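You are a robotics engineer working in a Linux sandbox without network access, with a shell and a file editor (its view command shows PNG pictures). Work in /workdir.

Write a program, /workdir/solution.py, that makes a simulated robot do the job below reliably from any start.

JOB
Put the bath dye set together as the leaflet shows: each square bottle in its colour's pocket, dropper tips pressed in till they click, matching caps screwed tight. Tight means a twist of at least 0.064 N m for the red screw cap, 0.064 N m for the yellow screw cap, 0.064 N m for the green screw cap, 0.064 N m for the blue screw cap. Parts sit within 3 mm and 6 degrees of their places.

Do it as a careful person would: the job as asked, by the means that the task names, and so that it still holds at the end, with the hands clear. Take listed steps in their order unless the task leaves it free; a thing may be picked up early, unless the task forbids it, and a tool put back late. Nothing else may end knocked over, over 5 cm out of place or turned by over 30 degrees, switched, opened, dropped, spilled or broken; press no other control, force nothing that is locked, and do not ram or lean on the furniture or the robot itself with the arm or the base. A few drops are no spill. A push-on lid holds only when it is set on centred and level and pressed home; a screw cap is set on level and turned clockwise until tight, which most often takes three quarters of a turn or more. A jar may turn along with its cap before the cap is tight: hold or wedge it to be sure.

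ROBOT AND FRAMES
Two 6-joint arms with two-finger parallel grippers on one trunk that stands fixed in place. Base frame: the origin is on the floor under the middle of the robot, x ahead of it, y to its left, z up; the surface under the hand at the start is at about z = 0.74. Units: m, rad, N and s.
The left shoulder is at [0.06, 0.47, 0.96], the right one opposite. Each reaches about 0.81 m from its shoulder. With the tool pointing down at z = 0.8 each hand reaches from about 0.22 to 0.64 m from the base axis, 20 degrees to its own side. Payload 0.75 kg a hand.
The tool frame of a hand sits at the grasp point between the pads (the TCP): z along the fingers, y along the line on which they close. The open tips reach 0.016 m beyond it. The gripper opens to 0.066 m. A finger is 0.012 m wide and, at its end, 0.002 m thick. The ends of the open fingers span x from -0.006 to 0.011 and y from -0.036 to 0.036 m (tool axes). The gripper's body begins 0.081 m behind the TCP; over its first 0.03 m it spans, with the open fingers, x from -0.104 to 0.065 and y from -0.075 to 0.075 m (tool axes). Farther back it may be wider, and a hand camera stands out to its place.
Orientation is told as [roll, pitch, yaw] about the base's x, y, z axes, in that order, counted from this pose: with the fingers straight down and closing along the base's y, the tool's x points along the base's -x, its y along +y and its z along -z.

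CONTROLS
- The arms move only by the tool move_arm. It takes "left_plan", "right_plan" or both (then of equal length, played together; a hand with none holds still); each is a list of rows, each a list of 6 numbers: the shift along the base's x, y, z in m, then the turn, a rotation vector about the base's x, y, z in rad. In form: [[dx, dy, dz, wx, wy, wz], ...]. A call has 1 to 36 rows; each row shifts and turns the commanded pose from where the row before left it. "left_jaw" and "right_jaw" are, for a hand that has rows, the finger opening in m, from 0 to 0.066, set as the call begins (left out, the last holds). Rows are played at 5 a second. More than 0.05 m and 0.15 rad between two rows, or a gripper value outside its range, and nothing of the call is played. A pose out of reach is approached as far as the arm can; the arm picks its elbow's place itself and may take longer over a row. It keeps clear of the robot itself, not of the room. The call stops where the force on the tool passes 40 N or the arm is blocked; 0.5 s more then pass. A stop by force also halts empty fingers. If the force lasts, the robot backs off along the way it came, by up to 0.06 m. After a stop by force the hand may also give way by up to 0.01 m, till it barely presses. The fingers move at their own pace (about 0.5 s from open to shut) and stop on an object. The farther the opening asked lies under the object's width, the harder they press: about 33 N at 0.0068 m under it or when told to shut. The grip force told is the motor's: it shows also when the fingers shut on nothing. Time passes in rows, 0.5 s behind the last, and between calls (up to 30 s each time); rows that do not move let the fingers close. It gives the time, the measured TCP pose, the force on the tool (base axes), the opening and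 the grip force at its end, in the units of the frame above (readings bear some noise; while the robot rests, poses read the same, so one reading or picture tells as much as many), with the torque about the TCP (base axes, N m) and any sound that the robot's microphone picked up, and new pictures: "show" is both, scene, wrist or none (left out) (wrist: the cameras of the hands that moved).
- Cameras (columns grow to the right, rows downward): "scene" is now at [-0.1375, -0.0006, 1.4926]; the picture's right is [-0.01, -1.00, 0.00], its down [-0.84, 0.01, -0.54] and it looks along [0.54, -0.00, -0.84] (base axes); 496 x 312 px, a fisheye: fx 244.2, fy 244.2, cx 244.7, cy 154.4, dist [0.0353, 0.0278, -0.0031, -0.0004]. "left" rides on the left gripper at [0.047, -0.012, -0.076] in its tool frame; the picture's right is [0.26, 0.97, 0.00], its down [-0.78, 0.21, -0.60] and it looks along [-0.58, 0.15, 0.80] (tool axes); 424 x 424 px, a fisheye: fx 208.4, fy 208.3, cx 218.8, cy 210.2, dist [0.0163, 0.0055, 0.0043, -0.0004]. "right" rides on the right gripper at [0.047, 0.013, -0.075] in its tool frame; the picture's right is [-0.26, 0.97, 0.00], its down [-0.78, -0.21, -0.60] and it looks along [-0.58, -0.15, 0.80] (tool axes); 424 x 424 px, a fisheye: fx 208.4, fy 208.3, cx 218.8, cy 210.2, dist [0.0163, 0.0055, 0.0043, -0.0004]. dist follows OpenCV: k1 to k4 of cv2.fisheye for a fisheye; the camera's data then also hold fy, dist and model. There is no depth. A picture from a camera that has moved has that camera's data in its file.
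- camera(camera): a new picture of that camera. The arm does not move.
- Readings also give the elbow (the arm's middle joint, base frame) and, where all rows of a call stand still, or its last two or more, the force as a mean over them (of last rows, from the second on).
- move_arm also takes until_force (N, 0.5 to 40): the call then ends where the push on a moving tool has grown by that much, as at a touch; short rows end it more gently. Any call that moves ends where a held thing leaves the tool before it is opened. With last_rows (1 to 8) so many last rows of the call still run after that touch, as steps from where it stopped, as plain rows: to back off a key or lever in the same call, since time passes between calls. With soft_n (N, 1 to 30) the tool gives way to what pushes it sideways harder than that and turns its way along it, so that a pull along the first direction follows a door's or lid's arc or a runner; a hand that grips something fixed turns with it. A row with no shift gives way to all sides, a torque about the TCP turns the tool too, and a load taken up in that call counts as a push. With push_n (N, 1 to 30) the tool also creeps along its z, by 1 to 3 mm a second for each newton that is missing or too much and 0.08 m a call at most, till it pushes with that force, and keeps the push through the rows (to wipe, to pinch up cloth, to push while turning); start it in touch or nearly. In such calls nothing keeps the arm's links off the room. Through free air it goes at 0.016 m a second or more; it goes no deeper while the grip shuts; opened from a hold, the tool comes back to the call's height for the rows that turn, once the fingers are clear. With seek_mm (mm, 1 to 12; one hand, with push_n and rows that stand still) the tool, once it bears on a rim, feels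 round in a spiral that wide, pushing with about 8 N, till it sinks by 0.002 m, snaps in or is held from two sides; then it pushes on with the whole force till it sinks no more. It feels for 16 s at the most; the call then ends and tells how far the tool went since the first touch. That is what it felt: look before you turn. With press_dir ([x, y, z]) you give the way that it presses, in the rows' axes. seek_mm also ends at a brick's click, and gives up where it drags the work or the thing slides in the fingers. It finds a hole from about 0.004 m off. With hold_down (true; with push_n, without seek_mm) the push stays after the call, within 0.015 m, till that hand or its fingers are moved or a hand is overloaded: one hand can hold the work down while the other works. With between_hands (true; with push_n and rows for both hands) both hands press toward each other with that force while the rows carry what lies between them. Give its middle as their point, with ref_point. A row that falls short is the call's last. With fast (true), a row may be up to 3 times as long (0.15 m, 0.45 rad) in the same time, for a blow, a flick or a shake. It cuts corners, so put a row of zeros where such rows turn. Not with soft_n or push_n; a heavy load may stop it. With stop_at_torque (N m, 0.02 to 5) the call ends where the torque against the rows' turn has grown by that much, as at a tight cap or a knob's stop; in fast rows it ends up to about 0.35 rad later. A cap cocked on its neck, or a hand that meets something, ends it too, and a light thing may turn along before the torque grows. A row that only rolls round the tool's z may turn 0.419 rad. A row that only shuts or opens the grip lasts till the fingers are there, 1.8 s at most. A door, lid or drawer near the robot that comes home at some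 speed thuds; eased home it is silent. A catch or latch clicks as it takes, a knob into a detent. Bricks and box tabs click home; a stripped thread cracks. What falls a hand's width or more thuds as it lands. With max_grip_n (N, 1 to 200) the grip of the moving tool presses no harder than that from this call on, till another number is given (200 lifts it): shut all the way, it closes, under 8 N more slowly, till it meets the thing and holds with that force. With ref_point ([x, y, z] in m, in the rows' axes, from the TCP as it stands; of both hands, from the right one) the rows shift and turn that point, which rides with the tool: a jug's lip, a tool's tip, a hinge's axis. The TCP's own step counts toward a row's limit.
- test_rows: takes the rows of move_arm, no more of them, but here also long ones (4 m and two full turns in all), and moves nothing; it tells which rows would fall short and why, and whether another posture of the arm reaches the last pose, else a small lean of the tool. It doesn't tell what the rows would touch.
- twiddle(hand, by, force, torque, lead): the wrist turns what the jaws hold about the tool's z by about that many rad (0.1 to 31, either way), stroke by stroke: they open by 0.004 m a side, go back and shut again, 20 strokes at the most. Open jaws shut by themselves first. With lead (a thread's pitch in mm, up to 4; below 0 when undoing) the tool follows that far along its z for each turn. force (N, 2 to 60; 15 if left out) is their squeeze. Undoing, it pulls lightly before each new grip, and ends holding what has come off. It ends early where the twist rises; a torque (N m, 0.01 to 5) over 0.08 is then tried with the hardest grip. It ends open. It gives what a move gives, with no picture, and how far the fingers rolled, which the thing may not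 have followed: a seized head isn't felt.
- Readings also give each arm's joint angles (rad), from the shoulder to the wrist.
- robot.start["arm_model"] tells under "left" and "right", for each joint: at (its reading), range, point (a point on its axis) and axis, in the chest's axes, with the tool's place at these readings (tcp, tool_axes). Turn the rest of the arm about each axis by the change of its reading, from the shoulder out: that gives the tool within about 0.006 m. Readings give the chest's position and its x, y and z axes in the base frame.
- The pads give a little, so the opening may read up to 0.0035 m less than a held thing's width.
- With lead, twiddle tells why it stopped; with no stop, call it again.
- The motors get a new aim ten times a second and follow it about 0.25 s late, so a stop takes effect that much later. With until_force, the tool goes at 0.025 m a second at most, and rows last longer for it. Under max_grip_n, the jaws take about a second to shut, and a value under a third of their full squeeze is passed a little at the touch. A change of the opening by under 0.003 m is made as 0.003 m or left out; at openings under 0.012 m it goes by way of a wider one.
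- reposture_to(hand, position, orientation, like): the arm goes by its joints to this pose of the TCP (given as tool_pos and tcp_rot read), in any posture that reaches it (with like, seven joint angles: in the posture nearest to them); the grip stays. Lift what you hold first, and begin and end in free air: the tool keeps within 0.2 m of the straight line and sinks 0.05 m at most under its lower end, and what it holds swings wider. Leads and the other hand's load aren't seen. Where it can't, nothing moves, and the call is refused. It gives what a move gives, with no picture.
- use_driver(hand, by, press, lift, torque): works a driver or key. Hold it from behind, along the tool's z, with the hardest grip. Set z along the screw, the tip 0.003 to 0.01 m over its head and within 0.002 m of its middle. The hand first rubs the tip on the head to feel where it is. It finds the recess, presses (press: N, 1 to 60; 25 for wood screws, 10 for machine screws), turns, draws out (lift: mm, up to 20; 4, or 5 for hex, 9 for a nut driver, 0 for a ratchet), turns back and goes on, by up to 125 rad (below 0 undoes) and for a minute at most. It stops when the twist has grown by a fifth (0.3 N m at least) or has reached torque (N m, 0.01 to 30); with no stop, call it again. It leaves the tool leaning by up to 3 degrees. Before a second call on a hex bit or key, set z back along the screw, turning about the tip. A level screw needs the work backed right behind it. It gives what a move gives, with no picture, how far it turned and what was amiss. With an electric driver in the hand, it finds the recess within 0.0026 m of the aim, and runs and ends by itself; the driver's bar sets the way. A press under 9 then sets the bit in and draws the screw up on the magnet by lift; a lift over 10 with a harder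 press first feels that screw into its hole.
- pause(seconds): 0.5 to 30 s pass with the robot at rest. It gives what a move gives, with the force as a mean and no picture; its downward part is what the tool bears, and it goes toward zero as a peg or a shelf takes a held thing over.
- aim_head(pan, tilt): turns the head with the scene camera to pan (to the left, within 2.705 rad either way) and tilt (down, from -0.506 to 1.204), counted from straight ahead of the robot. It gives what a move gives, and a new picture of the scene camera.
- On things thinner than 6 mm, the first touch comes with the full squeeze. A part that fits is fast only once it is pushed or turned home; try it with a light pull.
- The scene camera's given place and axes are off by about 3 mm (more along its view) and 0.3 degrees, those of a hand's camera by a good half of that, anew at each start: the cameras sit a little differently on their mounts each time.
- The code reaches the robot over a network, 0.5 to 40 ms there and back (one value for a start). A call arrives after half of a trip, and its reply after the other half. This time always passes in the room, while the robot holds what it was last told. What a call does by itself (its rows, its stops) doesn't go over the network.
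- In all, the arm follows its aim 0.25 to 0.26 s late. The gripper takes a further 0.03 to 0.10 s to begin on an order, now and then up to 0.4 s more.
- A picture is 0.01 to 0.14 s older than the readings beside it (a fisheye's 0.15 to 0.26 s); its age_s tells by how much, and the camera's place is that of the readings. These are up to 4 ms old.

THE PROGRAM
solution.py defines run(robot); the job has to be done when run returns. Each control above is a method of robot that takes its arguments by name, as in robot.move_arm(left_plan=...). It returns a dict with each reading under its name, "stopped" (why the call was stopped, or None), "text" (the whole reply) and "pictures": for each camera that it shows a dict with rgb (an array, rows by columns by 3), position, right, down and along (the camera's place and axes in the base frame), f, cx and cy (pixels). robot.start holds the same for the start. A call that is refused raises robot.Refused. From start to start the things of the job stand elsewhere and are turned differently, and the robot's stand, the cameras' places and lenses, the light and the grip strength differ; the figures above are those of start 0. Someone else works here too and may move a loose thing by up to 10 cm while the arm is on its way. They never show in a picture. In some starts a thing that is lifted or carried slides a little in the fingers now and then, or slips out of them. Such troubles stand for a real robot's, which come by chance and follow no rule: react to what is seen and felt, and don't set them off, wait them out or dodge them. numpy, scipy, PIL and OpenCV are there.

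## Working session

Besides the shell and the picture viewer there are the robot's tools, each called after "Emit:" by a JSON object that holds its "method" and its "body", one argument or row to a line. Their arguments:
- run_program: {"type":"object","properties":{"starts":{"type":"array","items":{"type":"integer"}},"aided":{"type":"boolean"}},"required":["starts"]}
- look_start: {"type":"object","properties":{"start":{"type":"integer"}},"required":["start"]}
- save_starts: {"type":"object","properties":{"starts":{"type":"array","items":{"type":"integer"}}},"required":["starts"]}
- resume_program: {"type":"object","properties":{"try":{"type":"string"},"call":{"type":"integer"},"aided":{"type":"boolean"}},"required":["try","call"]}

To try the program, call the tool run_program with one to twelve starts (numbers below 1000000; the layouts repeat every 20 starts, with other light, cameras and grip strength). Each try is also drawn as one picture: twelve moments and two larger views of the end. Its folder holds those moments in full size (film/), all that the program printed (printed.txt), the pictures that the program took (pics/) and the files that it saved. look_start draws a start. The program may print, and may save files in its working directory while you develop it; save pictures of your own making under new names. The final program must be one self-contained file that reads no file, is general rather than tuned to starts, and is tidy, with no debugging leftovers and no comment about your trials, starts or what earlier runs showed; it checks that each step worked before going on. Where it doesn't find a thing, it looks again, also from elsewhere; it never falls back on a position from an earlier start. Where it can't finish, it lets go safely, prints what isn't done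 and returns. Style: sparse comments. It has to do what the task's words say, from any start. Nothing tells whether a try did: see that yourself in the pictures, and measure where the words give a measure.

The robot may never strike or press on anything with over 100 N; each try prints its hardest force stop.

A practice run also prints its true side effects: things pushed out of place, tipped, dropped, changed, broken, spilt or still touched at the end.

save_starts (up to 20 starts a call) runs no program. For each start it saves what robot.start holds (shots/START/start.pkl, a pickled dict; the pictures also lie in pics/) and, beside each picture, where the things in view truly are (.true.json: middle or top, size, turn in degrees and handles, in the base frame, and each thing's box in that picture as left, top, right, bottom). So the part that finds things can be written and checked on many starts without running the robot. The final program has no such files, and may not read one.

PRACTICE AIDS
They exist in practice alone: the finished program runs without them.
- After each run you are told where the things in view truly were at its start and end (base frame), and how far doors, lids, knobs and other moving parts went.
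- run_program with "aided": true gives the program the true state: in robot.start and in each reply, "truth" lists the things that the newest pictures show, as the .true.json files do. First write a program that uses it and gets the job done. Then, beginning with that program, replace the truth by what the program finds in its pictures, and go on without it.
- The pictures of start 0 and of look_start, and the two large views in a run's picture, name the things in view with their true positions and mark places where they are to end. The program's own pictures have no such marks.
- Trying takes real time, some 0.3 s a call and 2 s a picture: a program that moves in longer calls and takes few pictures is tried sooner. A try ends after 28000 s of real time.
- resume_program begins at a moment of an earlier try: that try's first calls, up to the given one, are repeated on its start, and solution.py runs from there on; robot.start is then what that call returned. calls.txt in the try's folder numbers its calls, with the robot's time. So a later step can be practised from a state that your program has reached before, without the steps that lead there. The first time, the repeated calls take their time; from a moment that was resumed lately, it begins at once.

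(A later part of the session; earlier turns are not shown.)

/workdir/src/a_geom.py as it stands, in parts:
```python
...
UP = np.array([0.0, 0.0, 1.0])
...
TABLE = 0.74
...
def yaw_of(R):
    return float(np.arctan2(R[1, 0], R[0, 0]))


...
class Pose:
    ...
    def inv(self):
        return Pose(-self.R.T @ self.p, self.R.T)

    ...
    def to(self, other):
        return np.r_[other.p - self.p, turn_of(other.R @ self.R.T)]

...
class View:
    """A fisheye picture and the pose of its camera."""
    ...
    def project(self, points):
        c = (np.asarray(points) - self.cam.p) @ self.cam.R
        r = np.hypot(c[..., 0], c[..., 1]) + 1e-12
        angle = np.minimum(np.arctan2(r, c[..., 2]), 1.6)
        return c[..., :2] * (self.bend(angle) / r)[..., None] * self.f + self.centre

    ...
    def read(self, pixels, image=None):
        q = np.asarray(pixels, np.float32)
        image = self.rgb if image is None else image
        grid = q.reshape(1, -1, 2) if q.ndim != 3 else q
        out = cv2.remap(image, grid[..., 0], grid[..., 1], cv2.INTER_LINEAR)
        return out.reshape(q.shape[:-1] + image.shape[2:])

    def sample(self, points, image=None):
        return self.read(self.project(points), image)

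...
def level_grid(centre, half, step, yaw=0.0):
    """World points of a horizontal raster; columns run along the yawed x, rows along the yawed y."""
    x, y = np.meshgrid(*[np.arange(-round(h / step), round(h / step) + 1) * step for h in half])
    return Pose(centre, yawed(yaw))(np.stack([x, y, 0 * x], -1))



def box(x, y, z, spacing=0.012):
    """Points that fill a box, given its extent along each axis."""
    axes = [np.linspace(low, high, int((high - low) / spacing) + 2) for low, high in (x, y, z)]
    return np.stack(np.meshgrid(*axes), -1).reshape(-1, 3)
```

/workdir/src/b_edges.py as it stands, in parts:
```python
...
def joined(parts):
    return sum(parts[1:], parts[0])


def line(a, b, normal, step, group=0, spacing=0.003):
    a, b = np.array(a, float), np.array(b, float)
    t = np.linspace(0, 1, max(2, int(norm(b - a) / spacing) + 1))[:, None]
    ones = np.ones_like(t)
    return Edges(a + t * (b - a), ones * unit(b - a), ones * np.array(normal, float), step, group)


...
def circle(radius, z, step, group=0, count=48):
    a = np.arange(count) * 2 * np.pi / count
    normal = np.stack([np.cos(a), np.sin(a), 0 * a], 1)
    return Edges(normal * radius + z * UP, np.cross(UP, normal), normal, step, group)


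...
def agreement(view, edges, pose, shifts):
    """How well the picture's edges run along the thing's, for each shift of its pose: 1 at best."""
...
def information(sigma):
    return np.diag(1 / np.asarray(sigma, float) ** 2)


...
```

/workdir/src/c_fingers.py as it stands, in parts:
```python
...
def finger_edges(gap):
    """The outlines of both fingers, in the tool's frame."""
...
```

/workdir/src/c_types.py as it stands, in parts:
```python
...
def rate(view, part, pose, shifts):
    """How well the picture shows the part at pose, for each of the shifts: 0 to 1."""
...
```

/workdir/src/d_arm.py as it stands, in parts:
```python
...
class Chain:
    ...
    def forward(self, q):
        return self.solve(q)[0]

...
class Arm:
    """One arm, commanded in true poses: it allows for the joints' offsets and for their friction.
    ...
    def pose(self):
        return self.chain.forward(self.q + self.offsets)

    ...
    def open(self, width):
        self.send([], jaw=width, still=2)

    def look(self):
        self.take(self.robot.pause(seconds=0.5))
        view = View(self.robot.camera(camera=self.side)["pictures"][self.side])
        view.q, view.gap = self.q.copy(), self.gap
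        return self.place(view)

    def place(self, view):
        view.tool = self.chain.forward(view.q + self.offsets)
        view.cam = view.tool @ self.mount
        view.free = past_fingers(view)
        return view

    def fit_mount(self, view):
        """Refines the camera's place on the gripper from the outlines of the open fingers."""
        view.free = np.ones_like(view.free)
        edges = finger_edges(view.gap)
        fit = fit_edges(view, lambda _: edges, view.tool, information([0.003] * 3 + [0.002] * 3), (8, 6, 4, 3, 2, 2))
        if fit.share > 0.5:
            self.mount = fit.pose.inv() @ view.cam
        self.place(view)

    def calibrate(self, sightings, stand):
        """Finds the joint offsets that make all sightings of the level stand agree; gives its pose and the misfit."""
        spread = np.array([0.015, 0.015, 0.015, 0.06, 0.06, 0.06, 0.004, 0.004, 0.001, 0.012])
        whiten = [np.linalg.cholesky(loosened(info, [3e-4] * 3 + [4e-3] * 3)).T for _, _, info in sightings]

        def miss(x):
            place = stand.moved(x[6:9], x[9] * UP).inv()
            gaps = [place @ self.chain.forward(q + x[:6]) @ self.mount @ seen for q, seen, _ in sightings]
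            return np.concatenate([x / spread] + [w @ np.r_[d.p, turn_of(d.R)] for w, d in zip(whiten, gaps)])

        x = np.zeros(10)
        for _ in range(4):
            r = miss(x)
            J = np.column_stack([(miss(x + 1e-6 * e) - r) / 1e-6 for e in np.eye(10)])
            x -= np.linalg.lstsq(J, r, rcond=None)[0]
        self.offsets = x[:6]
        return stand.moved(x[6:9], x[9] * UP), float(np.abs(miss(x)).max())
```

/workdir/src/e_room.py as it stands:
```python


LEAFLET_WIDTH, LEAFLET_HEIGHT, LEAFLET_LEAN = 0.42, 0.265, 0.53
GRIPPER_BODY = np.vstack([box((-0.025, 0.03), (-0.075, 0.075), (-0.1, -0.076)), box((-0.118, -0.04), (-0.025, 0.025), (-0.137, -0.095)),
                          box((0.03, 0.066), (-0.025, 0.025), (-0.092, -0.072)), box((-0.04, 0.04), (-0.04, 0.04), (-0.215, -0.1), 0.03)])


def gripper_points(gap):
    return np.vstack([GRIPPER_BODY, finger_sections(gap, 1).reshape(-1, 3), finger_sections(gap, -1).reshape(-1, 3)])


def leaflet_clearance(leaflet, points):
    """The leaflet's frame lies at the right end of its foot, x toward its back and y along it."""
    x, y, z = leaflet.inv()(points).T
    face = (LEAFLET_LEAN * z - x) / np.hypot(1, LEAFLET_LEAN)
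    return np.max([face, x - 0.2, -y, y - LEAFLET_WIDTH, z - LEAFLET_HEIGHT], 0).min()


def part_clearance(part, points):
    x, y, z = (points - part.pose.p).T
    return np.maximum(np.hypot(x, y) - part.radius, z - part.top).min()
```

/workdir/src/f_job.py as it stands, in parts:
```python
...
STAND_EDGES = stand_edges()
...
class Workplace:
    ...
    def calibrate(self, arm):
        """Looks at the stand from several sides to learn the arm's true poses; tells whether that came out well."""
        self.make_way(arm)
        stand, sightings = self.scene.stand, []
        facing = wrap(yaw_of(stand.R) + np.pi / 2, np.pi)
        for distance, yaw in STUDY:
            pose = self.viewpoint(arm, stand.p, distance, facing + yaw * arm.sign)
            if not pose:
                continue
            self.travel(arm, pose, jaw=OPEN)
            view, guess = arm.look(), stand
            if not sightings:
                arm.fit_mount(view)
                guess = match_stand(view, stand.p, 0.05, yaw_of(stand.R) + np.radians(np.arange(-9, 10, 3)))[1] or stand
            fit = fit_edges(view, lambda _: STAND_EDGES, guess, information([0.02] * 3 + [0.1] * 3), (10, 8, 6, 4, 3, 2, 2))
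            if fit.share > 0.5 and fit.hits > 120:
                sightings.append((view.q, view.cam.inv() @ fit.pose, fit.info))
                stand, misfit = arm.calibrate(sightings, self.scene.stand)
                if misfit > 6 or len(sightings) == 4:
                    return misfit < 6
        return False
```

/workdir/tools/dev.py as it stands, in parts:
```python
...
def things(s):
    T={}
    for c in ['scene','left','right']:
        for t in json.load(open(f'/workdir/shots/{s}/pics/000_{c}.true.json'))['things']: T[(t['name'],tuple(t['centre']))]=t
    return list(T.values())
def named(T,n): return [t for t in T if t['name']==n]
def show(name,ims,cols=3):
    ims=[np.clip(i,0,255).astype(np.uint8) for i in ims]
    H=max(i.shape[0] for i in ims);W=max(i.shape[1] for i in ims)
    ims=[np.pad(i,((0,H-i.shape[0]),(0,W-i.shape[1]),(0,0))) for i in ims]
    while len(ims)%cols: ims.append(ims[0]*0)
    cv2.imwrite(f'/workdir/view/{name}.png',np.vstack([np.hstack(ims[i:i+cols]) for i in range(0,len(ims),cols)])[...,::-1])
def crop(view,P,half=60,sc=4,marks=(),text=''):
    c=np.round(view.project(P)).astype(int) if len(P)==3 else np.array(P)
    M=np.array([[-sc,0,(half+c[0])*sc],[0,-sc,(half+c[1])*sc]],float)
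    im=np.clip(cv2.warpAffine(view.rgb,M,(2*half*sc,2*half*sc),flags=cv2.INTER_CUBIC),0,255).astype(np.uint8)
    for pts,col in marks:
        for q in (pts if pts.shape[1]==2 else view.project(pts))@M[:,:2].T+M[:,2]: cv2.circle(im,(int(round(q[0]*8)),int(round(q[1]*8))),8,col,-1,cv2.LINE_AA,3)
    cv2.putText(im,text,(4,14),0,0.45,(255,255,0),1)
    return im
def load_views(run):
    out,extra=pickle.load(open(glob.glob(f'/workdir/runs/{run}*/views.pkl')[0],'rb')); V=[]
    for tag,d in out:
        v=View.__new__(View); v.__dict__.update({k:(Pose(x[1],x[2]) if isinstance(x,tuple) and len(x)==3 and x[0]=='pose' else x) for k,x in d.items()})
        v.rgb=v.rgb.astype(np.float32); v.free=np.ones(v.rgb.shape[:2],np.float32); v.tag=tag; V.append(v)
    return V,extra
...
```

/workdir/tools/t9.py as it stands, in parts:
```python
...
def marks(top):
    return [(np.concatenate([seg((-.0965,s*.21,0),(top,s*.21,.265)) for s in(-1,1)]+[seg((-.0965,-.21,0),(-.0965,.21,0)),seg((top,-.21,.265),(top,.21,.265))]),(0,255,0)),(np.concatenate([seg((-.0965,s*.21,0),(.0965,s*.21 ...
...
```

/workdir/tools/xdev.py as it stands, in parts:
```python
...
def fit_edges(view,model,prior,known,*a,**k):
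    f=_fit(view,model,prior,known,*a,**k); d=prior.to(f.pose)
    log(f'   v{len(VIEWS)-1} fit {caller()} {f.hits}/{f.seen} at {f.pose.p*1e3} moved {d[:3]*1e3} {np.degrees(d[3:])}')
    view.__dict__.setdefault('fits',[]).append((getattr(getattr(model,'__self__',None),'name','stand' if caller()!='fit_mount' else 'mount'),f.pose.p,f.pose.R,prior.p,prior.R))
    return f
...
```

Emit:
{"method": "run_program", "body": {
  "starts": [10,13,9],
  "aided": true
}}

```text
start 10: the program ran to its end; ended at 73 s after 162 calls; force stops 0; side effects: none; picture: runs/018_start10/film.png
truly, at the start (base frame, m): dye stand middle [0.322, 0.069, 0.757], turned -89.0 degrees; red stock bottle middle [0.224, 0.385, 0.782], turned -83.0 degrees; yellow stock bottle middle [0.215, 0.517, 0.782], turned -91.0 degrees; green stock bottle middle [0.228, 0.319, 0.782], turned -82.0 degrees; blue stock bottle middle [0.22, 0.451, 0.782], turned -88.0 degrees; dropper tip middle [0.289, -0.13, 0.764], turned -84.0 degrees; red screw cap middle [0.232, -0.191, 0.764], turned -84.0 degrees; dropper tip middle [0.295, -0.186, 0.764], turned -84.0 degrees; yellow screw cap middle [0.246, -0.31, 0.764], turned -84.0 degrees; dropper tip middle [0.302, -0.242, 0.764], turned -84.0 degrees; green screw cap middle [0.226, -0.131, 0.764], turned -84.0 degrees; dropper tip middle [0.308, -0.297, 0.764], turned -84.0 degrees; blue screw cap middle [0.239, -0.251, 0.764], turned -84.0 degrees; measuring jug middle [0.465, -0.125, 0.812], turned -90.0 degrees; bath bomb middle [0.52, -0.3, 0.768], turned -90.0 degrees; cap tray middle [0.264, -0.218, 0.748], turned -84.0 degrees
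truly, at the end (base frame, m): dye stand middle [0.322, 0.069, 0.757], turned -89.0 degrees; red stock bottle middle [0.224, 0.385, 0.782], turned -83.0 degrees; yellow stock bottle middle [0.215, 0.517, 0.782], turned -91.0 degrees; green stock bottle middle [0.228, 0.319, 0.782], turned -82.0 degrees; blue stock bottle middle [0.22, 0.451, 0.782], turned -88.0 degrees; dropper tip middle [0.289, -0.13, 0.764], turned -84.0 degrees; red screw cap middle [0.232, -0.191, 0.764], turned -84.0 degrees; dropper tip middle [0.295, -0.186, 0.764], turned -84.0 degrees; yellow screw cap middle [0.246, -0.31, 0.764], turned -84.0 degrees; dropper tip middle [0.302, -0.242, 0.764], turned -84.0 degrees; green screw cap middle [0.226, -0.131, 0.764], turned -84.0 degrees; dropper tip middle [0.308, -0.297, 0.764], turned -84.0 degrees; blue screw cap middle [0.239, -0.251, 0.764], turned -84.0 degrees; bottle tray middle [0.222, 0.418, 0.745], turned -86.0 degrees; dye set leaflet middle [0.415, 0.43, 0.873], turned -90.0 degrees; cap tray middle [0.264, -0.218, 0.748], turned -84.0 degrees
it 1.7
[14 23.1]    v3 fit calibrate 470/492 at [324.4   67.29 774.39] moved [0.3  0.02 0.19] [ 0.04  0.52 -0.11]
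[14 23.1] left offsets [ 1.56  0.35 -0.35 -3.   -1.01  0.01] stand [324.53  66.42 774.2 ] yaw -88.7 misfit 1.8
[17 26.9]    v4 fit calibrate 522/534 at [324.24  66.09 774.16] moved [-0.29 -0.33 -0.04] [-0.07  0.24 -0.02]
[17 26.9] left offsets [ 1.54  0.36 -0.35 -2.98 -1.03  0.02] stand [324.48  66.25 774.13] yaw -88.7 misfit 1.8
[17 26.9] cal True
[24 40.0]    v6 fit fit_mount 110/112 at [340.19  52.67 924.55] moved [0.59 0.07 0.95] [-0.08 -0.02  0.11]
[24 40.0]    match 0.69 [324.99  70.82 774.  ] yaw -91.9
[24 40.0]    v6 fit calibrate 499/534 at [323.84  71.86 772.75] moved [-1.14  1.04 -1.25] [ 0.11  0.34 -0.36]
[24 40.0] right offsets [-0.09 -0.2   0.1   0.07  0.23 -3.35] stand [323.3   69.11 774.05] yaw -89.0 misfit 1.0
[27 43.4]    v7 fit calibrate 432/478 at [322.51  69.51 774.04] moved [-0.79  0.41 -0.01] [0.03 0.24 0.06]
[27 43.4] right offsets [-0.18 -0.18  0.1   0.3   0.27 -3.21] stand [322.5   69.35 774.03] yaw -89.2 misfit 1.1
[30 48.3]    v8 fit calibrate 459/500 at [322.48  69.27 773.72] moved [-0.02 -0.08 -0.31] [-0.02  0.17  0.12]
[30 48.3] right offsets [-0.18 -0.14  0.    0.25  0.29 -3.24] stand [322.85  69.5  774.02] yaw -89.1 misfit 1.1
[33 52.0]    v9 fit calibrate 499/534 at [323.11  69.48 774.1 ] moved [ 0.26 -0.02  0.08] [0.02 0.16 0.06]
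[33 52.0] right offsets [-0.13 -0.1  -0.08  0.2   0.31 -3.09] stand [322.81  69.82 774.01] yaw -89.2 misfit 1.2
[33 52.0] cal True
0 0 0.21 . . X X X
0 0 0.225 . . X X X
0 0 0.24 . . . X X
0 0 0.255 . . . . .
0 -0.2 0.21 . . X X X
0 -0.2 0.225 . . X X X
0 -0.2 0.24 . . . X X
0 -0.2 0.255 . . . . .
1.57 0 0.21 X X X X X
1.57 0 0.225 X X X X X
1.57 0 0.24 . . X X X
1.57 0 0.255 . . . . .
1.57 -0.2 0.21 X X X X X
1.57 -0.2 0.225 X X X X X
1.57 -0.2 0.24 . . X X X
1.57 -0.2 0.255 . . . . .
3.0 0 0.21 X X X X X
3.0 0 0.225 . . . . X
3.0 0 0.24 . . . . X
3.0 0 0.255 . . . . X
3.0 -0.2 0.21 X X X X X
3.0 -0.2 0.225 . . . . X
3.0 -0.2 0.24 . . . . X
3.0 -0.2 0.255 . . . . X
right hand would fall short: row 2 (row 2: the arm would meet the robot's body; short by 0.008 m and 0.0 rad; no clear posture reaches the last pose from here; it does with the tool turned by [-0.157, 0.209, 0.0] rad about the base axes)
[162 73.5]    match 0.75 [322.  65. 774.] yaw -90.0
[162 73.5]    v12 fit find_stand 468/534 at [321.82  64.94 773.96] moved [-0.18 -0.06 -0.04] [ 0.04 -0.05  1.08]
[162 73.5] moved False

start 13: the program ran to its end; ended at 69 s after 41 calls; force stops 0; side effects: none; picture: runs/018_start13/film.png
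truly, at the start (base frame, m): dye stand middle [0.512, 0.023, 0.757], turned -90.0 degrees; red stock bottle middle [0.445, 0.326, 0.782], turned -83.0 degrees; yellow stock bottle middle [0.436, 0.458, 0.782], turned -91.0 degrees; green stock bottle middle [0.45, 0.26, 0.782], turned -82.0 degrees; blue stock bottle middle [0.441, 0.392, 0.782], turned -88.0 degrees; dropper tip middle [0.518, -0.191, 0.764], turned -93.0 degrees; red screw cap middle [0.453, -0.242, 0.764], turned -93.0 degrees; dropper tip middle [0.516, -0.247, 0.764], turned -93.0 degrees; yellow screw cap middle [0.447, -0.362, 0.764], turned -93.0 degrees; dropper tip middle [0.513, -0.303, 0.764], turned -93.0 degrees; green screw cap middle [0.456, -0.182, 0.764], turned -93.0 degrees; dropper tip middle [0.51, -0.359, 0.764], turned -93.0 degrees; blue screw cap middle [0.45, -0.302, 0.764], turned -93.0 degrees; cap tray middle [0.479, -0.273, 0.748], turned -93.0 degrees; bottle tray middle [0.443, 0.359, 0.745], turned -86.0 degrees; measuring jug middle [0.665, -0.175, 0.812], turned -90.0 degrees
truly, at the end (base frame, m): dye stand middle [0.512, 0.023, 0.757], turned -90.0 degrees; red stock bottle middle [0.445, 0.326, 0.782], turned -83.0 degrees; yellow stock bottle middle [0.436, 0.458, 0.782], turned -91.0 degrees; green stock bottle middle [0.45, 0.26, 0.782], turned -82.0 degrees; blue stock bottle middle [0.441, 0.392, 0.782], turned -88.0 degrees; red screw cap middle [0.453, -0.242, 0.764], turned -93.0 degrees; dropper tip middle [0.516, -0.247, 0.764], turned -93.0 degrees; yellow screw cap middle [0.447, -0.362, 0.764], turned -93.0 degrees; dropper tip middle [0.513, -0.303, 0.764], turned -93.0 degrees; green screw cap middle [0.456, -0.182, 0.764], turned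 -93.0 degrees; dropper tip middle [0.51, -0.359, 0.764], turned -93.0 degrees; blue screw cap middle [0.45, -0.302, 0.764], turned -93.0 degrees; bottle tray middle [0.443, 0.359, 0.745], turned -86.0 degrees; cap tray middle [0.479, -0.273, 0.748], turned -93.0 degrees; dye set leaflet middle [0.615, 0.38, 0.873], turned -90.0 degrees
[5 5.9]    match 0.75 [517.  29. 774.] yaw -90.0
[5 5.9]    v0 fit find_stand 444/534 at [517.19  27.94 774.24] moved [ 0.19 -1.06  0.24] [-0.01  0.06 -0.03]
[8 15.0]    v1 fit fit_mount 107/112 at [507.54  60.74 924.84] moved [-0.76 -0.66  2.54] [-0.01 -0.02 -0.01]
[8 15.0]    match 0.76 [514.66  18.79 774.  ] yaw -87.0
[8 15.0]    v1 fit calibrate 512/534 at [513.58  19.8  774.2 ] moved [-1.08  1.01  0.2 ] [-0.26 -0.21 -0.89]
[8 15.0] left offsets [-0.82 -0.03 -0.    0.63  0.34 -2.83] stand [515.7   26.16 773.99] yaw -89.8 misfit 1.0
[11 18.5]    v2 fit calibrate 472/497 at [515.23  26.34 773.27] moved [-0.47  0.18 -0.72] [ 0.07 -0.14 -0.04]
[11 18.5] left offsets [-0.88 -0.33  0.47  0.72  0.23 -2.91] stand [514.65  27.17 774.04] yaw -89.8 misfit 1.0
[14 22.9]    v3 fit calibrate 461/486 at [514.49  27.38 774.1 ] moved [-0.16  0.21  0.05] [-0.02 -0.02 -0.15]
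[14 22.9] left offsets [-0.92 -0.31  0.41  0.75  0.31 -3.04] stand [514.71  27.54 774.11] yaw -90.0 misfit 1.1
[17 27.2]    v4 fit calibrate 499/532 at [514.62  27.89 774.03] moved [-0.09  0.34 -0.08] [ 0.16 -0.12  0.07]
[17 27.2] left offsets [-0.88 -0.29  0.33  0.74  0.4  -2.83] stand [514.32  27.34 774.26] yaw -89.8 misfit 1.0
[17 27.2] cal True
[24 40.6]    v6 fit fit_mount 103/112 at [504.21 -18.87 917.63] moved [-0.79  2.83  1.23] [ 0.02  0.01 -0.02]
[24 40.6]    match 0.57 [514.97  12.8  774.  ] yaw -87.0
[24 40.6]    v6 fit calibrate 428/496 at [515.24  15.22 768.93] moved [ 0.26  2.42 -5.07] [-3.11 -0.54 -1.74]
[24 40.6] right offsets [-0.4  -0.06 -0.04  2.2  -1.75  0.97] stand [517.17  29.07 774.02] yaw -90.0 misfit 0.6
[27 43.3]    v7 fit calibrate 330/441 at [516.46  29.6  774.04] moved [-0.71  0.52  0.02] [-0.25 -0.55  0.  ]
[27 43.3] right offsets [-0.59 -0.04 -0.1   2.62 -1.52  0.88] stand [516.06  28.76 774.05] yaw -90.1 misfit 0.8
[30 48.4]    v8 fit calibrate 398/484 at [515.58  28.94 774.55] moved [-0.48  0.19  0.5 ] [-0.   -0.34  0.2 ]
[30 48.4] right offsets [-0.78 -0.01 -0.14  2.94 -1.37  0.49] stand [515.82  27.98 774.05] yaw -89.9 misfit 1.2
[33 52.5]    v9 fit calibrate 433/534 at [515.39  27.77 773.96] moved [-0.43 -0.22 -0.09] [-0.01  0.08  0.15]
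[33 52.5] right offsets [-0.81  0.11 -0.41  2.98 -1.19  0.43] stand [515.91  27.89 774.16] yaw -89.8 misfit 1.2
[33 52.5] cal True
[41 69.2]    match 0.75 [517.  29. 774.] yaw -90.0
[41 69.2]    v12 fit find_stand 441/534 at [517.17  27.97 774.27] moved [ 0.17 -1.03  0.27] [-0.02  0.05 -0.07]
[41 69.2] moved False

start 9: the program ran to its end; ended at 70 s after 39 calls; force stops 0; side effects: none; picture: runs/018_start9/film.png
truly, at the start (base frame, m): dye stand middle [0.334, 0.168, 0.757], turned 91.0 degrees; red stock bottle middle [0.293, 0.471, 0.782], turned -84.0 degrees; yellow stock bottle middle [0.287, 0.603, 0.782], turned -92.0 degrees; green stock bottle middle [0.296, 0.405, 0.782], turned -83.0 degrees; blue stock bottle middle [0.29, 0.537, 0.782], turned -89.0 degrees; dropper tip middle [0.338, -0.07, 0.764], turned -90.0 degrees; red screw cap middle [0.275, -0.124, 0.764], turned -90.0 degrees; dropper tip middle [0.338, -0.126, 0.764], turned -90.0 degrees; yellow screw cap middle [0.275, -0.244, 0.764], turned -90.0 degrees; dropper tip middle [0.338, -0.182, 0.764], turned -90.0 degrees; green screw cap middle [0.275, -0.064, 0.764], turned -90.0 degrees; dropper tip middle [0.338, -0.238, 0.764], turned -90.0 degrees; blue screw cap middle [0.275, -0.184, 0.764], turned -90.0 degrees; spare cup middle [0.515, 0.14, 0.763], turned -90.0 degrees; spare cup middle [0.53, 0.24, 0.763], turned -90.0 degrees; cap tray middle [0.303, -0.154, 0.748], turned -90.0 degrees
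truly, at the end (base frame, m): dye stand middle [0.334, 0.168, 0.757], turned 91.0 degrees; red stock bottle middle [0.293, 0.471, 0.782], turned -84.0 degrees; yellow stock bottle middle [0.287, 0.603, 0.782], turned -92.0 degrees; green stock bottle middle [0.296, 0.405, 0.782], turned -83.0 degrees; blue stock bottle middle [0.29, 0.537, 0.782], turned -89.0 degrees; dropper tip middle [0.338, -0.07, 0.764], turned -90.0 degrees; red screw cap middle [0.275, -0.124, 0.764], turned -90.0 degrees; dropper tip middle [0.338, -0.126, 0.764], turned -90.0 degrees; yellow screw cap middle [0.275, -0.244, 0.764], turned -90.0 degrees; green screw cap middle [0.275, -0.064, 0.764], turned -90.0 degrees; blue screw cap middle [0.275, -0.184, 0.764], turned -90.0 degrees; bottle tray middle [0.291, 0.504, 0.745], turned -87.0 degrees; dye set leaflet middle [0.465, 0.53, 0.873], turned -90.0 degrees; cap tray middle [0.303, -0.154, 0.748], turned -90.0 degrees; bath bomb middle [0.56, -0.355, 0.768], turned -90.0 degrees; drying tray middle [0.532, -0.275, 0.747], turned -90.0 degrees
[5 6.7]    match 0.74 [334. 170. 774.] yaw 90.0
[5 6.7]    v0 fit find_stand 468/534 at [336.5  168.86 774.14] moved [ 2.5  -1.14  0.14] [0.14 0.05 1.59]
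[8 14.8]    v1 fit fit_mount 111/112 at [364.11 168.81 923.47] moved [ 0.41  0.71 -0.73] [-0.05  0.01  0.07]
[8 14.8]    match 0.71 [330.75 159.7  774.  ] yaw 91.6
[8 14.8]    v1 fit calibrate 501/534 at [331.7  161.38 774.71] moved [0.95 1.68 0.71] [-1.41 -0.82  0.49]
[8 14.8] left offsets [-0.31  0.32 -0.32 -0.92  1.07 -0.43] stand [333.48 170.48 773.97] yaw 91.6 misfit 0.9
[11 18.2]    v2 fit calibrate 439/491 at [334.04 169.98 773.91] moved [ 0.56 -0.5  -0.05] [-0.12 -0.76 -0.11]
[11 18.2] left offsets [-0.25  0.13  0.03 -0.99  0.91 -0.23] stand [332.93 171.01 773.69] yaw 91.7 misfit 1.2
[14 22.6]    v3 fit calibrate 451/476 at [332.95 171.66 773.94] moved [0.02 0.64 0.25] [ 0.23 -1.69 -0.07]
[14 22.6] left offsets [-0.29  0.33 -0.24 -0.84  1.03 -0.3 ] stand [333.21 170.34 773.69] yaw 91.7 misfit 2.1
[17 26.6]    v4 fit calibrate 505/534 at [333.11 170.04 773.75] moved [-0.1  -0.3   0.06] [-0.16 -1.03 -0.  ]
[17 26.6] left offsets [-0.35  0.39 -0.27 -0.7   1.15 -0.37] stand [332.5  170.53 773.46] yaw 91.7 misfit 1.8
[17 26.6] cal True
[24 40.6]    v6 fit fit_mount 55/112 at [334.74 115.28 915.44] moved [-2.06 -0.32 -0.16] [-0.02  0.    0.01]
[24 40.6]    match 0.43 [334.08 147.78 774.  ] yaw 91.6
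[24 40.6]    v6 fit calibrate 441/534 at [338.05 150.92 766.05] moved [ 3.97  3.13 -7.95] [-3.54 -0.17 -1.8 ]
[24 40.6] right offsets [-0.23 -0.08 -0.05  2.48 -2.86 -2.14] stand [336.18 170.44 774.04] yaw 91.4 misfit 0.8
[27 44.3]    v7 fit calibrate 369/486 at [337.28 172.08 775.48] moved [1.1  1.64 1.44] [-0.23 -0.43 -0.24]
[27 44.3] right offsets [-0.64 -0.2   0.58  3.2  -3.66 -3.91] stand [338.57 171.31 773.64] yaw 92.3 misfit 1.7
[30 49.4]    v8 fit calibrate 439/513 at [339.66 167.26 770.73] moved [ 1.1  -4.05 -2.91] [ 0.12 -0.6  -0.09]
[30 49.4] right offsets [ 0.08  1.02 -2.05  1.68 -2.37 -2.19] stand [339.34 174.4  774.01] yaw 91.7 misfit 6.5
[30 49.4] cal False
[39 69.6]    match 0.75 [334. 170. 774.] yaw 90.0
[39 69.6]    v11 fit find_stand 464/534 at [336.53 168.84 774.13] moved [ 2.53 -1.16  0.13] [0.14 0.05 1.58]
[39 69.6] moved False
```

```bash
cd /workdir && python3 - <<'E'
exec(open('tools/dev.py').read())
V,e=load_views('018_start9'); ims=[]
for i in (6,7,8,9,10,5):
    v=V[i]; marks=[]
    for name,p,R,pp,pR in getattr(v,'fits',[]):
        if name=='mount': marks.append((Pose(p,R)(finger_edges(v.gap).point),(0,255,0)))
        else: marks.append((Pose(p,R)(STAND_EDGES.point),(255,0,255)))
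    ims.append(crop(v,(212,212),212,1.5 if 0 else 1,[],str(i)))
    im=cv2.resize(ims.pop(),None,fx=1.5,fy=1.5,interpolation=cv2.INTER_CUBIC)
    for pts,col in marks:
        for q in (424-v.project(pts))*1.5+0.25: cv2.circle(im,(int(q[0]),int(q[1])),1,col,-1)
    ims.append(im)
show('f',ims,3)
ims=[]
for r in ('018_start9','018_start10','018_start13'):
    V,e=load_views(r); ims.append(cv2.resize(V[0].rgb,None,fx=1.9,fy=1.9,interpolation=cv2.INTER_CUBIC))
show('f2',ims,2)
E
```

```text
(no output)
```

View /workdir/view/f.png

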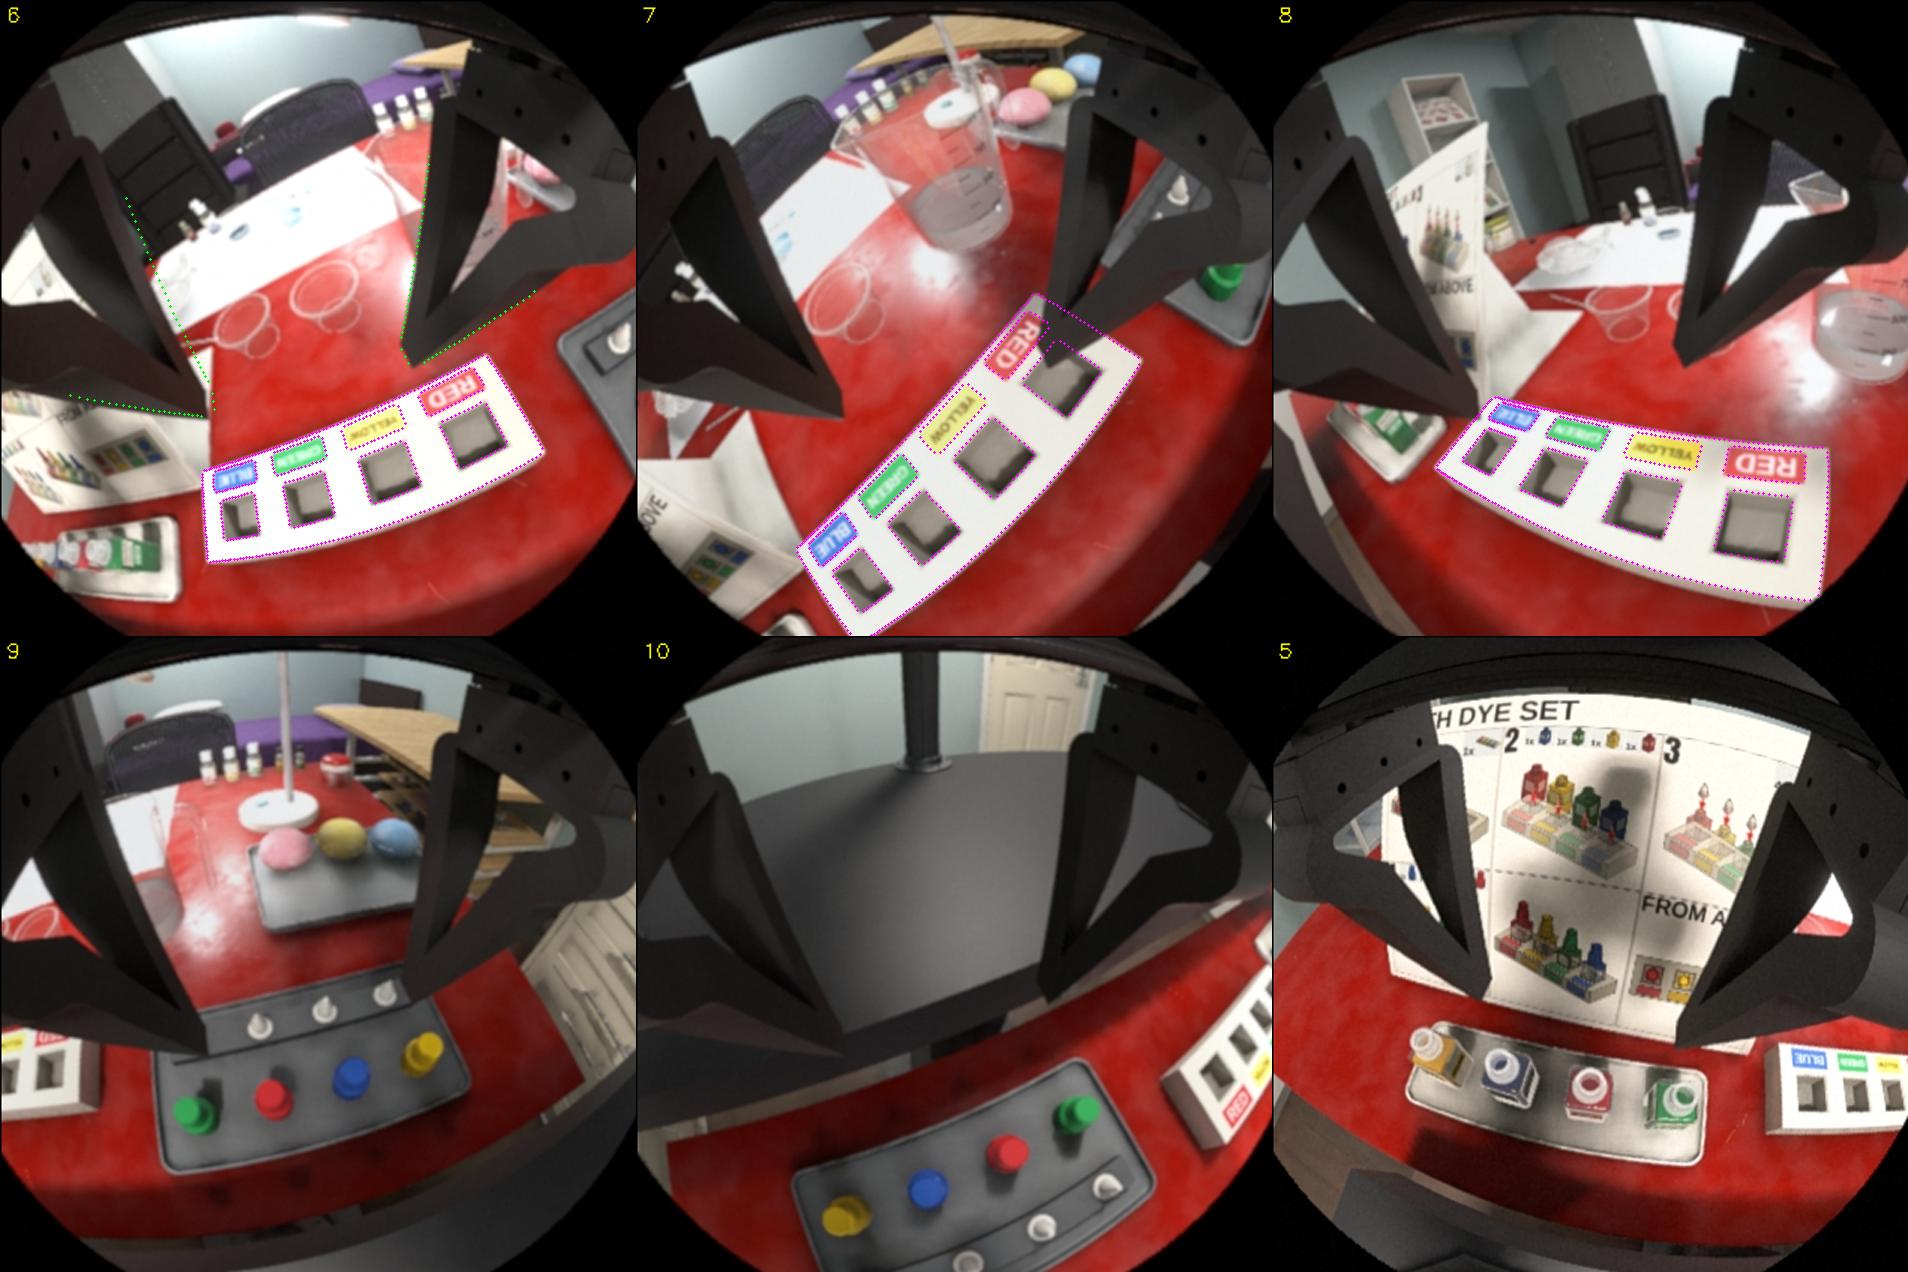

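View /workdir/view/f2.png

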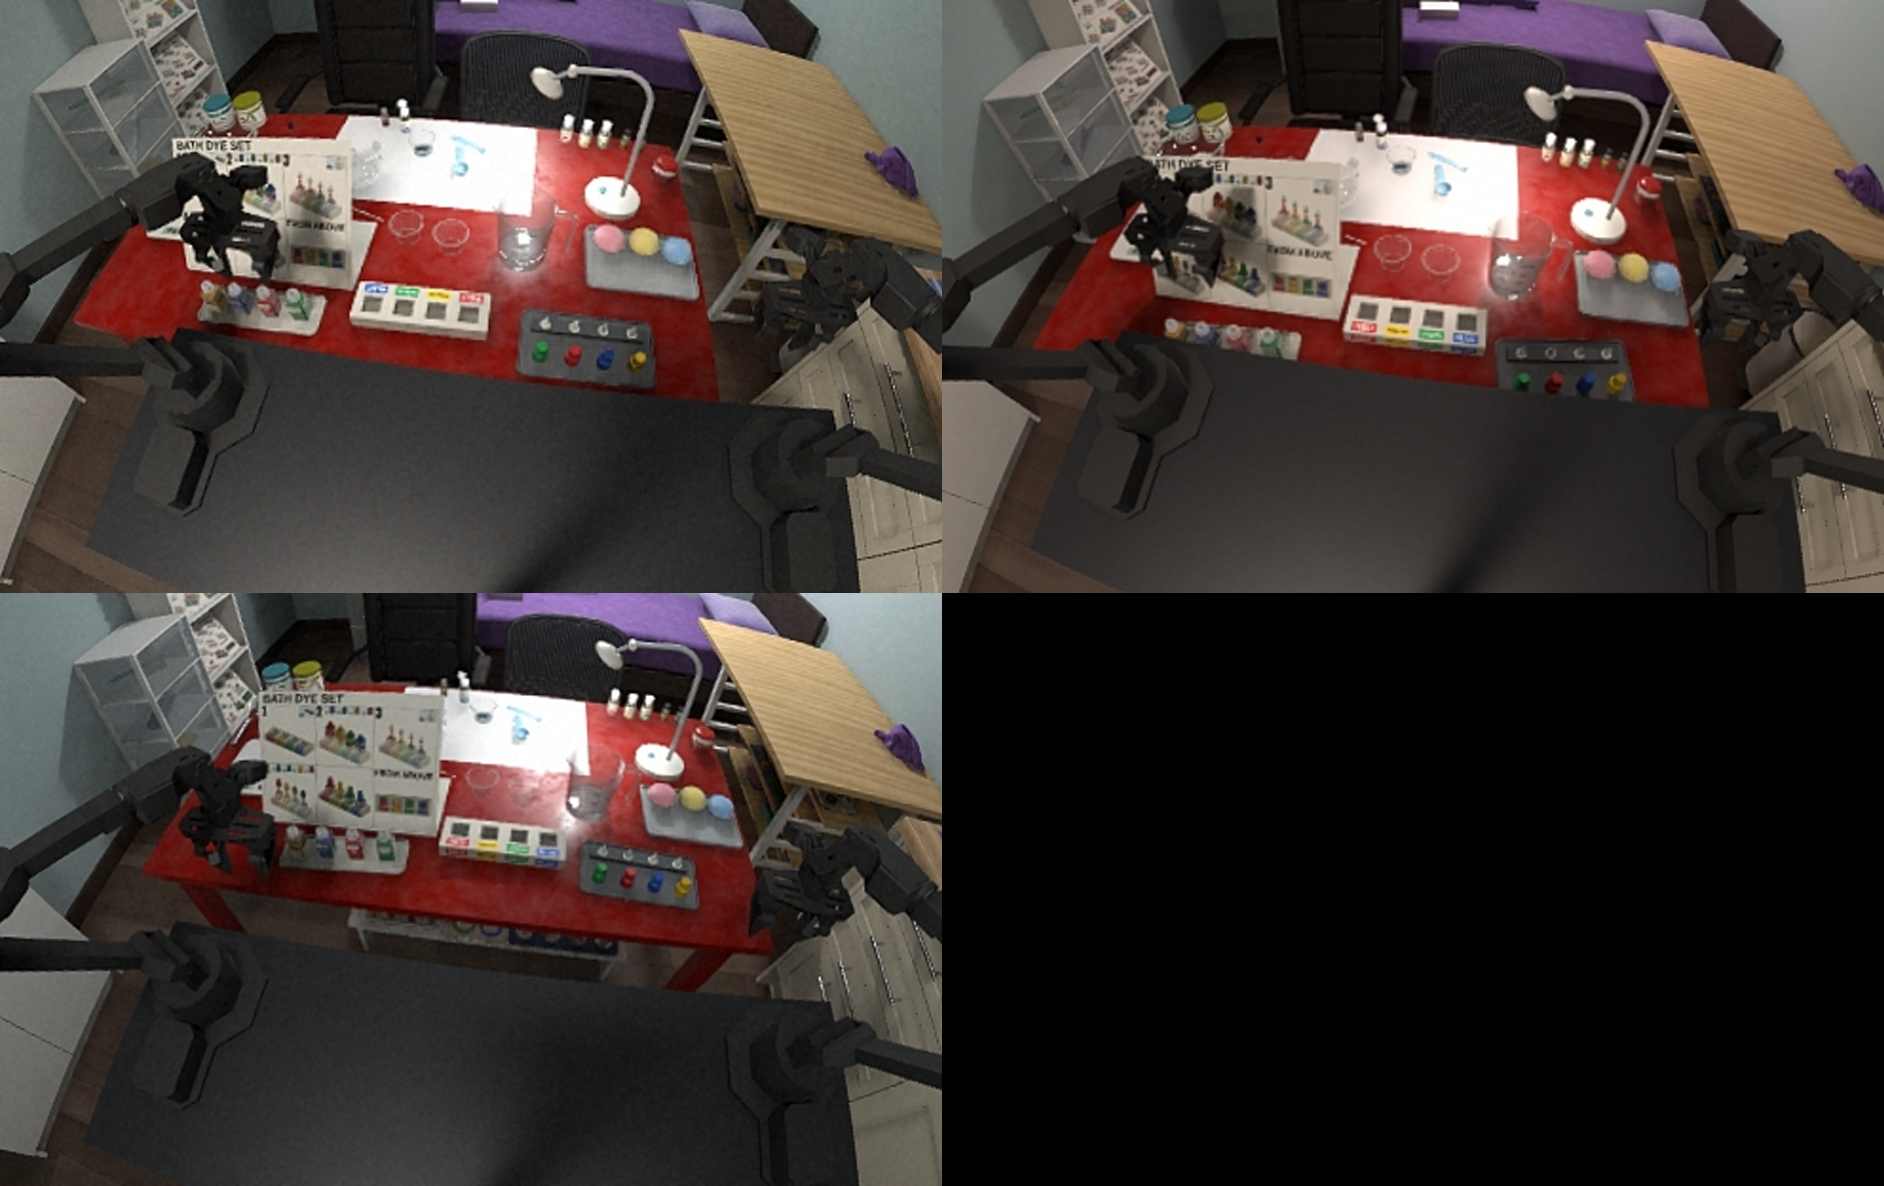

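```bash
cd /workdir && python3 - <<'E'
s=open('src/d_arm.py').read()
a=s.index('    def fit_mount'); b=s.index('    def calibrate')
s=s[:a]+'''    def fit_mount(self, views):
        """Refines the camera's place on the gripper from the open fingers, which stay dark in all the views."""
        view = View({**self.robot.start["pictures"][self.side], "rgb": np.max([v.rgb for v in views], 0)})
        view.cam, edges = self.mount, finger_edges(views[0].gap)
        shifts = box(*[(-0.005, 0.005)] * 3, 0.0007)
        start = Pose(shifts[np.argmax(agreement(view, edges, Pose((0, 0, 0)), shifts))])
        fit = fit_edges(view, lambda _: edges, Pose((0, 0, 0)), information([0.003] * 3 + [0.002] * 3), (3, 2, 2), start=start)
        if fit.share > 0.6:
            self.mount = fit.pose.inv() @ self.mount

'''+s[b:]
s=s.replace('''        view.q, view.gap = self.q.copy(), self.gap
        return self.place(view)

    def place(self, view):
        view.tool = self.chain.forward(view.q + self.offsets)
        view.cam = view.tool @ self.mount
''','''        view.q, view.gap, view.tool = self.q, self.gap, self.pose
        view.cam = view.tool @ self.mount
''')
open('src/d_arm.py','w').write(s)
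s=open('src/f_job.py').read()
s=s.replace('''            view, guess = arm.look(), stand
            if not sightings:
                arm.fit_mount(view)
''','''            view, guess = arm.look(), stand
            views.append(view)
            arm.fit_mount(views)
            if not sightings:
''').replace("stand, sightings = self.scene.stand, []","stand, views, sightings = self.scene.stand, [], []")
open('src/f_job.py','w').write(s)
s=open('src/e_room.py').read()
a=s.index('def leaflet_clearance'); b=s.index('def part_clearance')
s=s[:a]+'''class Leaflet:
    """The standing leaflet. Its frame lies at the right end of its foot, x toward its back and y along it."""
    width, height, lean = 0.42, 0.265, 0.53
    yaws = (0.0,)

    def __init__(self, view, stand):
        shifts = level_grid((0.45, 0.25, TABLE), (0.25, 0.4), 0.004).reshape(-1, 3)
        score, _ = rate(view, self, Pose((0.45, 0.25, TABLE)), shifts - (0.45, 0.25, TABLE))
        self.score = score.max()
        if score.max() > 0.4:
            self.pose = fit_edges(view, self.edges, Pose(shifts[np.argmax(score)]), information([0.005, 0.005, 1e-4, 1e-3, 1e-3, 0.05]), (2, 1.5)).pose
        else:
            self.pose = Pose((stand.p[0] - 0.04, stand.p[1] + 0.14, TABLE))

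    def face(self, y, z):
        return np.stack(np.broadcast_arrays(self.lean * np.array(z), y, z), -1)

    def edges(self, _):
        foot, ridge = self.face((0, 0.2), 0), self.face((0, 0.2), self.height)
        return joined([line(*foot, (-1, 0, 0), 0, spacing=0.008), line(*ridge, UP, 0, spacing=0.008),
                       line(foot[0], ridge[0], (0, -1, 0), 0, spacing=0.005)])

    def patches(self, _):
        before = np.array([(-0.012, -0.01, 0), (-0.012, 0.01, 0), (-0.012, 0.03, 0), (0.004, -0.012, 0)])
        return {"white": self.face(np.repeat((0.008, 0.03), 5), np.tile(np.linspace(0.008, 0.255, 5), 2)), "red": before}

    def clearance(self, points):
        x, y, z = self.pose.inv()(points).T
        face = (self.lean * z - x) / np.hypot(1, self.lean)
        return np.max([face, x - 0.2, -y, y - self.width, z - self.height], 0).min()


'''+s[b:]
s=s.replace('LEAFLET_WIDTH, LEAFLET_HEIGHT, LEAFLET_LEAN = 0.42, 0.265, 0.53\n','')
open('src/e_room.py','w').write(s)
E
cat > tools/k8.py <<'E'
exec(open('/workdir/tools/dev.py').read())
def tr(T): 
    t=named(T,'dye set leaflet'); return np.array(t[0]['centre'][:2])-(0.0965,0.21) if t else None
for r in ('018_start9','018_start10','018_start13'):
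    V,e=load_views(r); v=V[0]; t=time.time(); l=Leaflet(v,Pose((0,0,0))); print(r,round(l.score,2),l.pose.p*1e3,np.degrees(yaw_of(l.pose.R)),tr(v.truth)*1e3,time.time()-t)
    class Rb: pass
    rb=Rb(); rb.start=start(int(r.split('start')[1]))
    for side in ('left','right'):
        a=Arm(rb,side); m0=a.mount; W=[v for v in V if v.tag=='calibrate' and v.side==side]
        for n in range(1,len(W)+1):
            a.mount=m0; a.fit_mount(W[:n]); print('   ',side,n,m0.to(a.mount)[:3]*1e3)
for s in range(20):
    v=View(start(s)['pictures']['scene']); l=Leaflet(v,Pose((0,0,0))); t=tr(things(s)); print(s,round(l.score,2),l.pose.p*1e3,np.degrees(yaw_of(l.pose.R)),None if t is None else t*1e3)
E
sed -i 's/    grid = q.reshape(1, -1, 2) if q.ndim != 3 else q/    grid = q.reshape(1, -1, 2) if q.ndim != 3 else q/' src/a_geom.py; python3 tools/k8.py
```

```text
018_start9 0.65 [378.63 324.68 740.  ] -1.339375377131934 [368.5 320. ] 0.5465927124023438
    left 1 [ 0.45 -0.71 -0.71]
    left 2 [ 0.48 -0.72 -0.77]
    left 3 [ 0.43 -0.75 -0.72]
    left 4 [ 0.43 -0.75 -0.73]
    right 1 [-3.71 -1.43  3.87]
    right 2 [-3.74 -1.45  3.88]
    right 3 [-3.76 -1.43  3.85]
018_start10 0.62 [326.93 222.02 740.  ] -0.2358355175272699 [318.5 220. ] 0.27092790603637695
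    left 1 [ 1.99 -0.59 -0.78]
    left 2 [ 2.01 -0.57 -0.8 ]
    left 3 [ 1.98 -0.58 -0.76]
    left 4 [ 1.98 -0.58 -0.76]
    right 1 [ 0.6  -0.14  0.88]
    right 2 [ 0.6  -0.16  0.95]
    right 3 [ 0.6  -0.16  0.99]
    right 4 [ 0.58 -0.15  0.96]
018_start13 0.77 [529.04 177.78 740.  ] -0.7601660142314229 [518.5 170. ] 0.2801189422607422
    left 1 [-0.24  1.15  2.45]
    left 2 [-0.21  1.17  2.41]
    left 3 [-0.21  1.16  2.45]
    left 4 [-0.21  1.17  2.43]
    right 1 [-2.19 -2.18  0.75]
    right 2 [-2.18 -2.2   0.71]
    right 3 [-2.15 -2.16  0.78]
    right 4 [-2.16 -2.16  0.8 ]
0 0.59 [449.65 -66.15 740.  ] -0.8528852181801422 None
1 0.62 [398.33  -4.22 740.  ] -0.17471359106683418 None
2 0.62 [369.2  118.11 740.  ] -0.4559924960917834 None
3 0.44 [264.58 147.94 740.  ] 0.24884024999636414 None
4 0.51 [441.53 -42.42 740.  ] -0.035717016254614105 None
5 0.5 [483.35 183.47 740.  ] -0.7363049155594026 None
6 0.45 [479.7  237.27 740.  ] 0.20171515067713822 None
7 0.62 [314.98 118.76 740.  ] 0.3557236038458742 None
8 0.56 [278.52 263.7  740.  ] -0.09390263121523748 None
9 0.63 [376.32 474.02 740.  ] -2.356360072918186 None
10 0.67 [323.19 216.26 740.  ] 0.674204010834433 None
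11 0.71 [319.02 325.72 740.  ] 0.12868327337542762 None
12 0.43 [ 538.59 -105.15  740.  ] 0.8686022399605714 None
13 0.38 [-40. 140. 740.] 0.0 None
14 0.56 [506.55 -57.4  740.  ] -0.05011190683667757 None
15 0.49 [ 504.58 -142.19  740.  ] -0.8995871102139282 None
16 0.53 [470.71 151.58 740.  ] -0.4296396603487744 None
17 0.48 [477.6  190.13 740.  ] 0.4714721724595517 None
18 0.47 [469.52 -53.32 740.  ] 0.8772937754450603 None
19 0.45 [428.66 -49.68 740.  ] -0.2779848052267407 None
```

```bash
cd /workdir && sed -i 's/box(\*\[(-0.005, 0.005)\] \* 3, 0.0007)/box(*[(-0.007, 0.007)] * 3, 0.0008)/' src/d_arm.py && cat > tools/k9.py <<'E'
exec(open('/workdir/tools/dev.py').read())
ims=[]
for r in ('018_start9','018_start10','018_start13'):
    V,e=load_views(r); v=V[0]; l=Leaflet(v,Pose((0,0,0)))
    E=l.edges(0); ims.append(crop(v,l.pose((0.05,0.05,0.1)),60,5,[(l.pose(E.point),(0,255,0))]+[(l.pose(p),(0,0,255)) for p in l.patches(0).values()])[::-1,::-1])
    y,z=np.meshgrid(np.arange(0.46,-0.06,-0.001),np.arange(0.3,-0.03,-0.001))
    ims.append(v.sample(l.pose(l.face(y,z))))
show('f',[ims[i] for i in (0,2,4,1,3,5)],3)
E
python3 tools/k9.py
```

```text
(no output)
```

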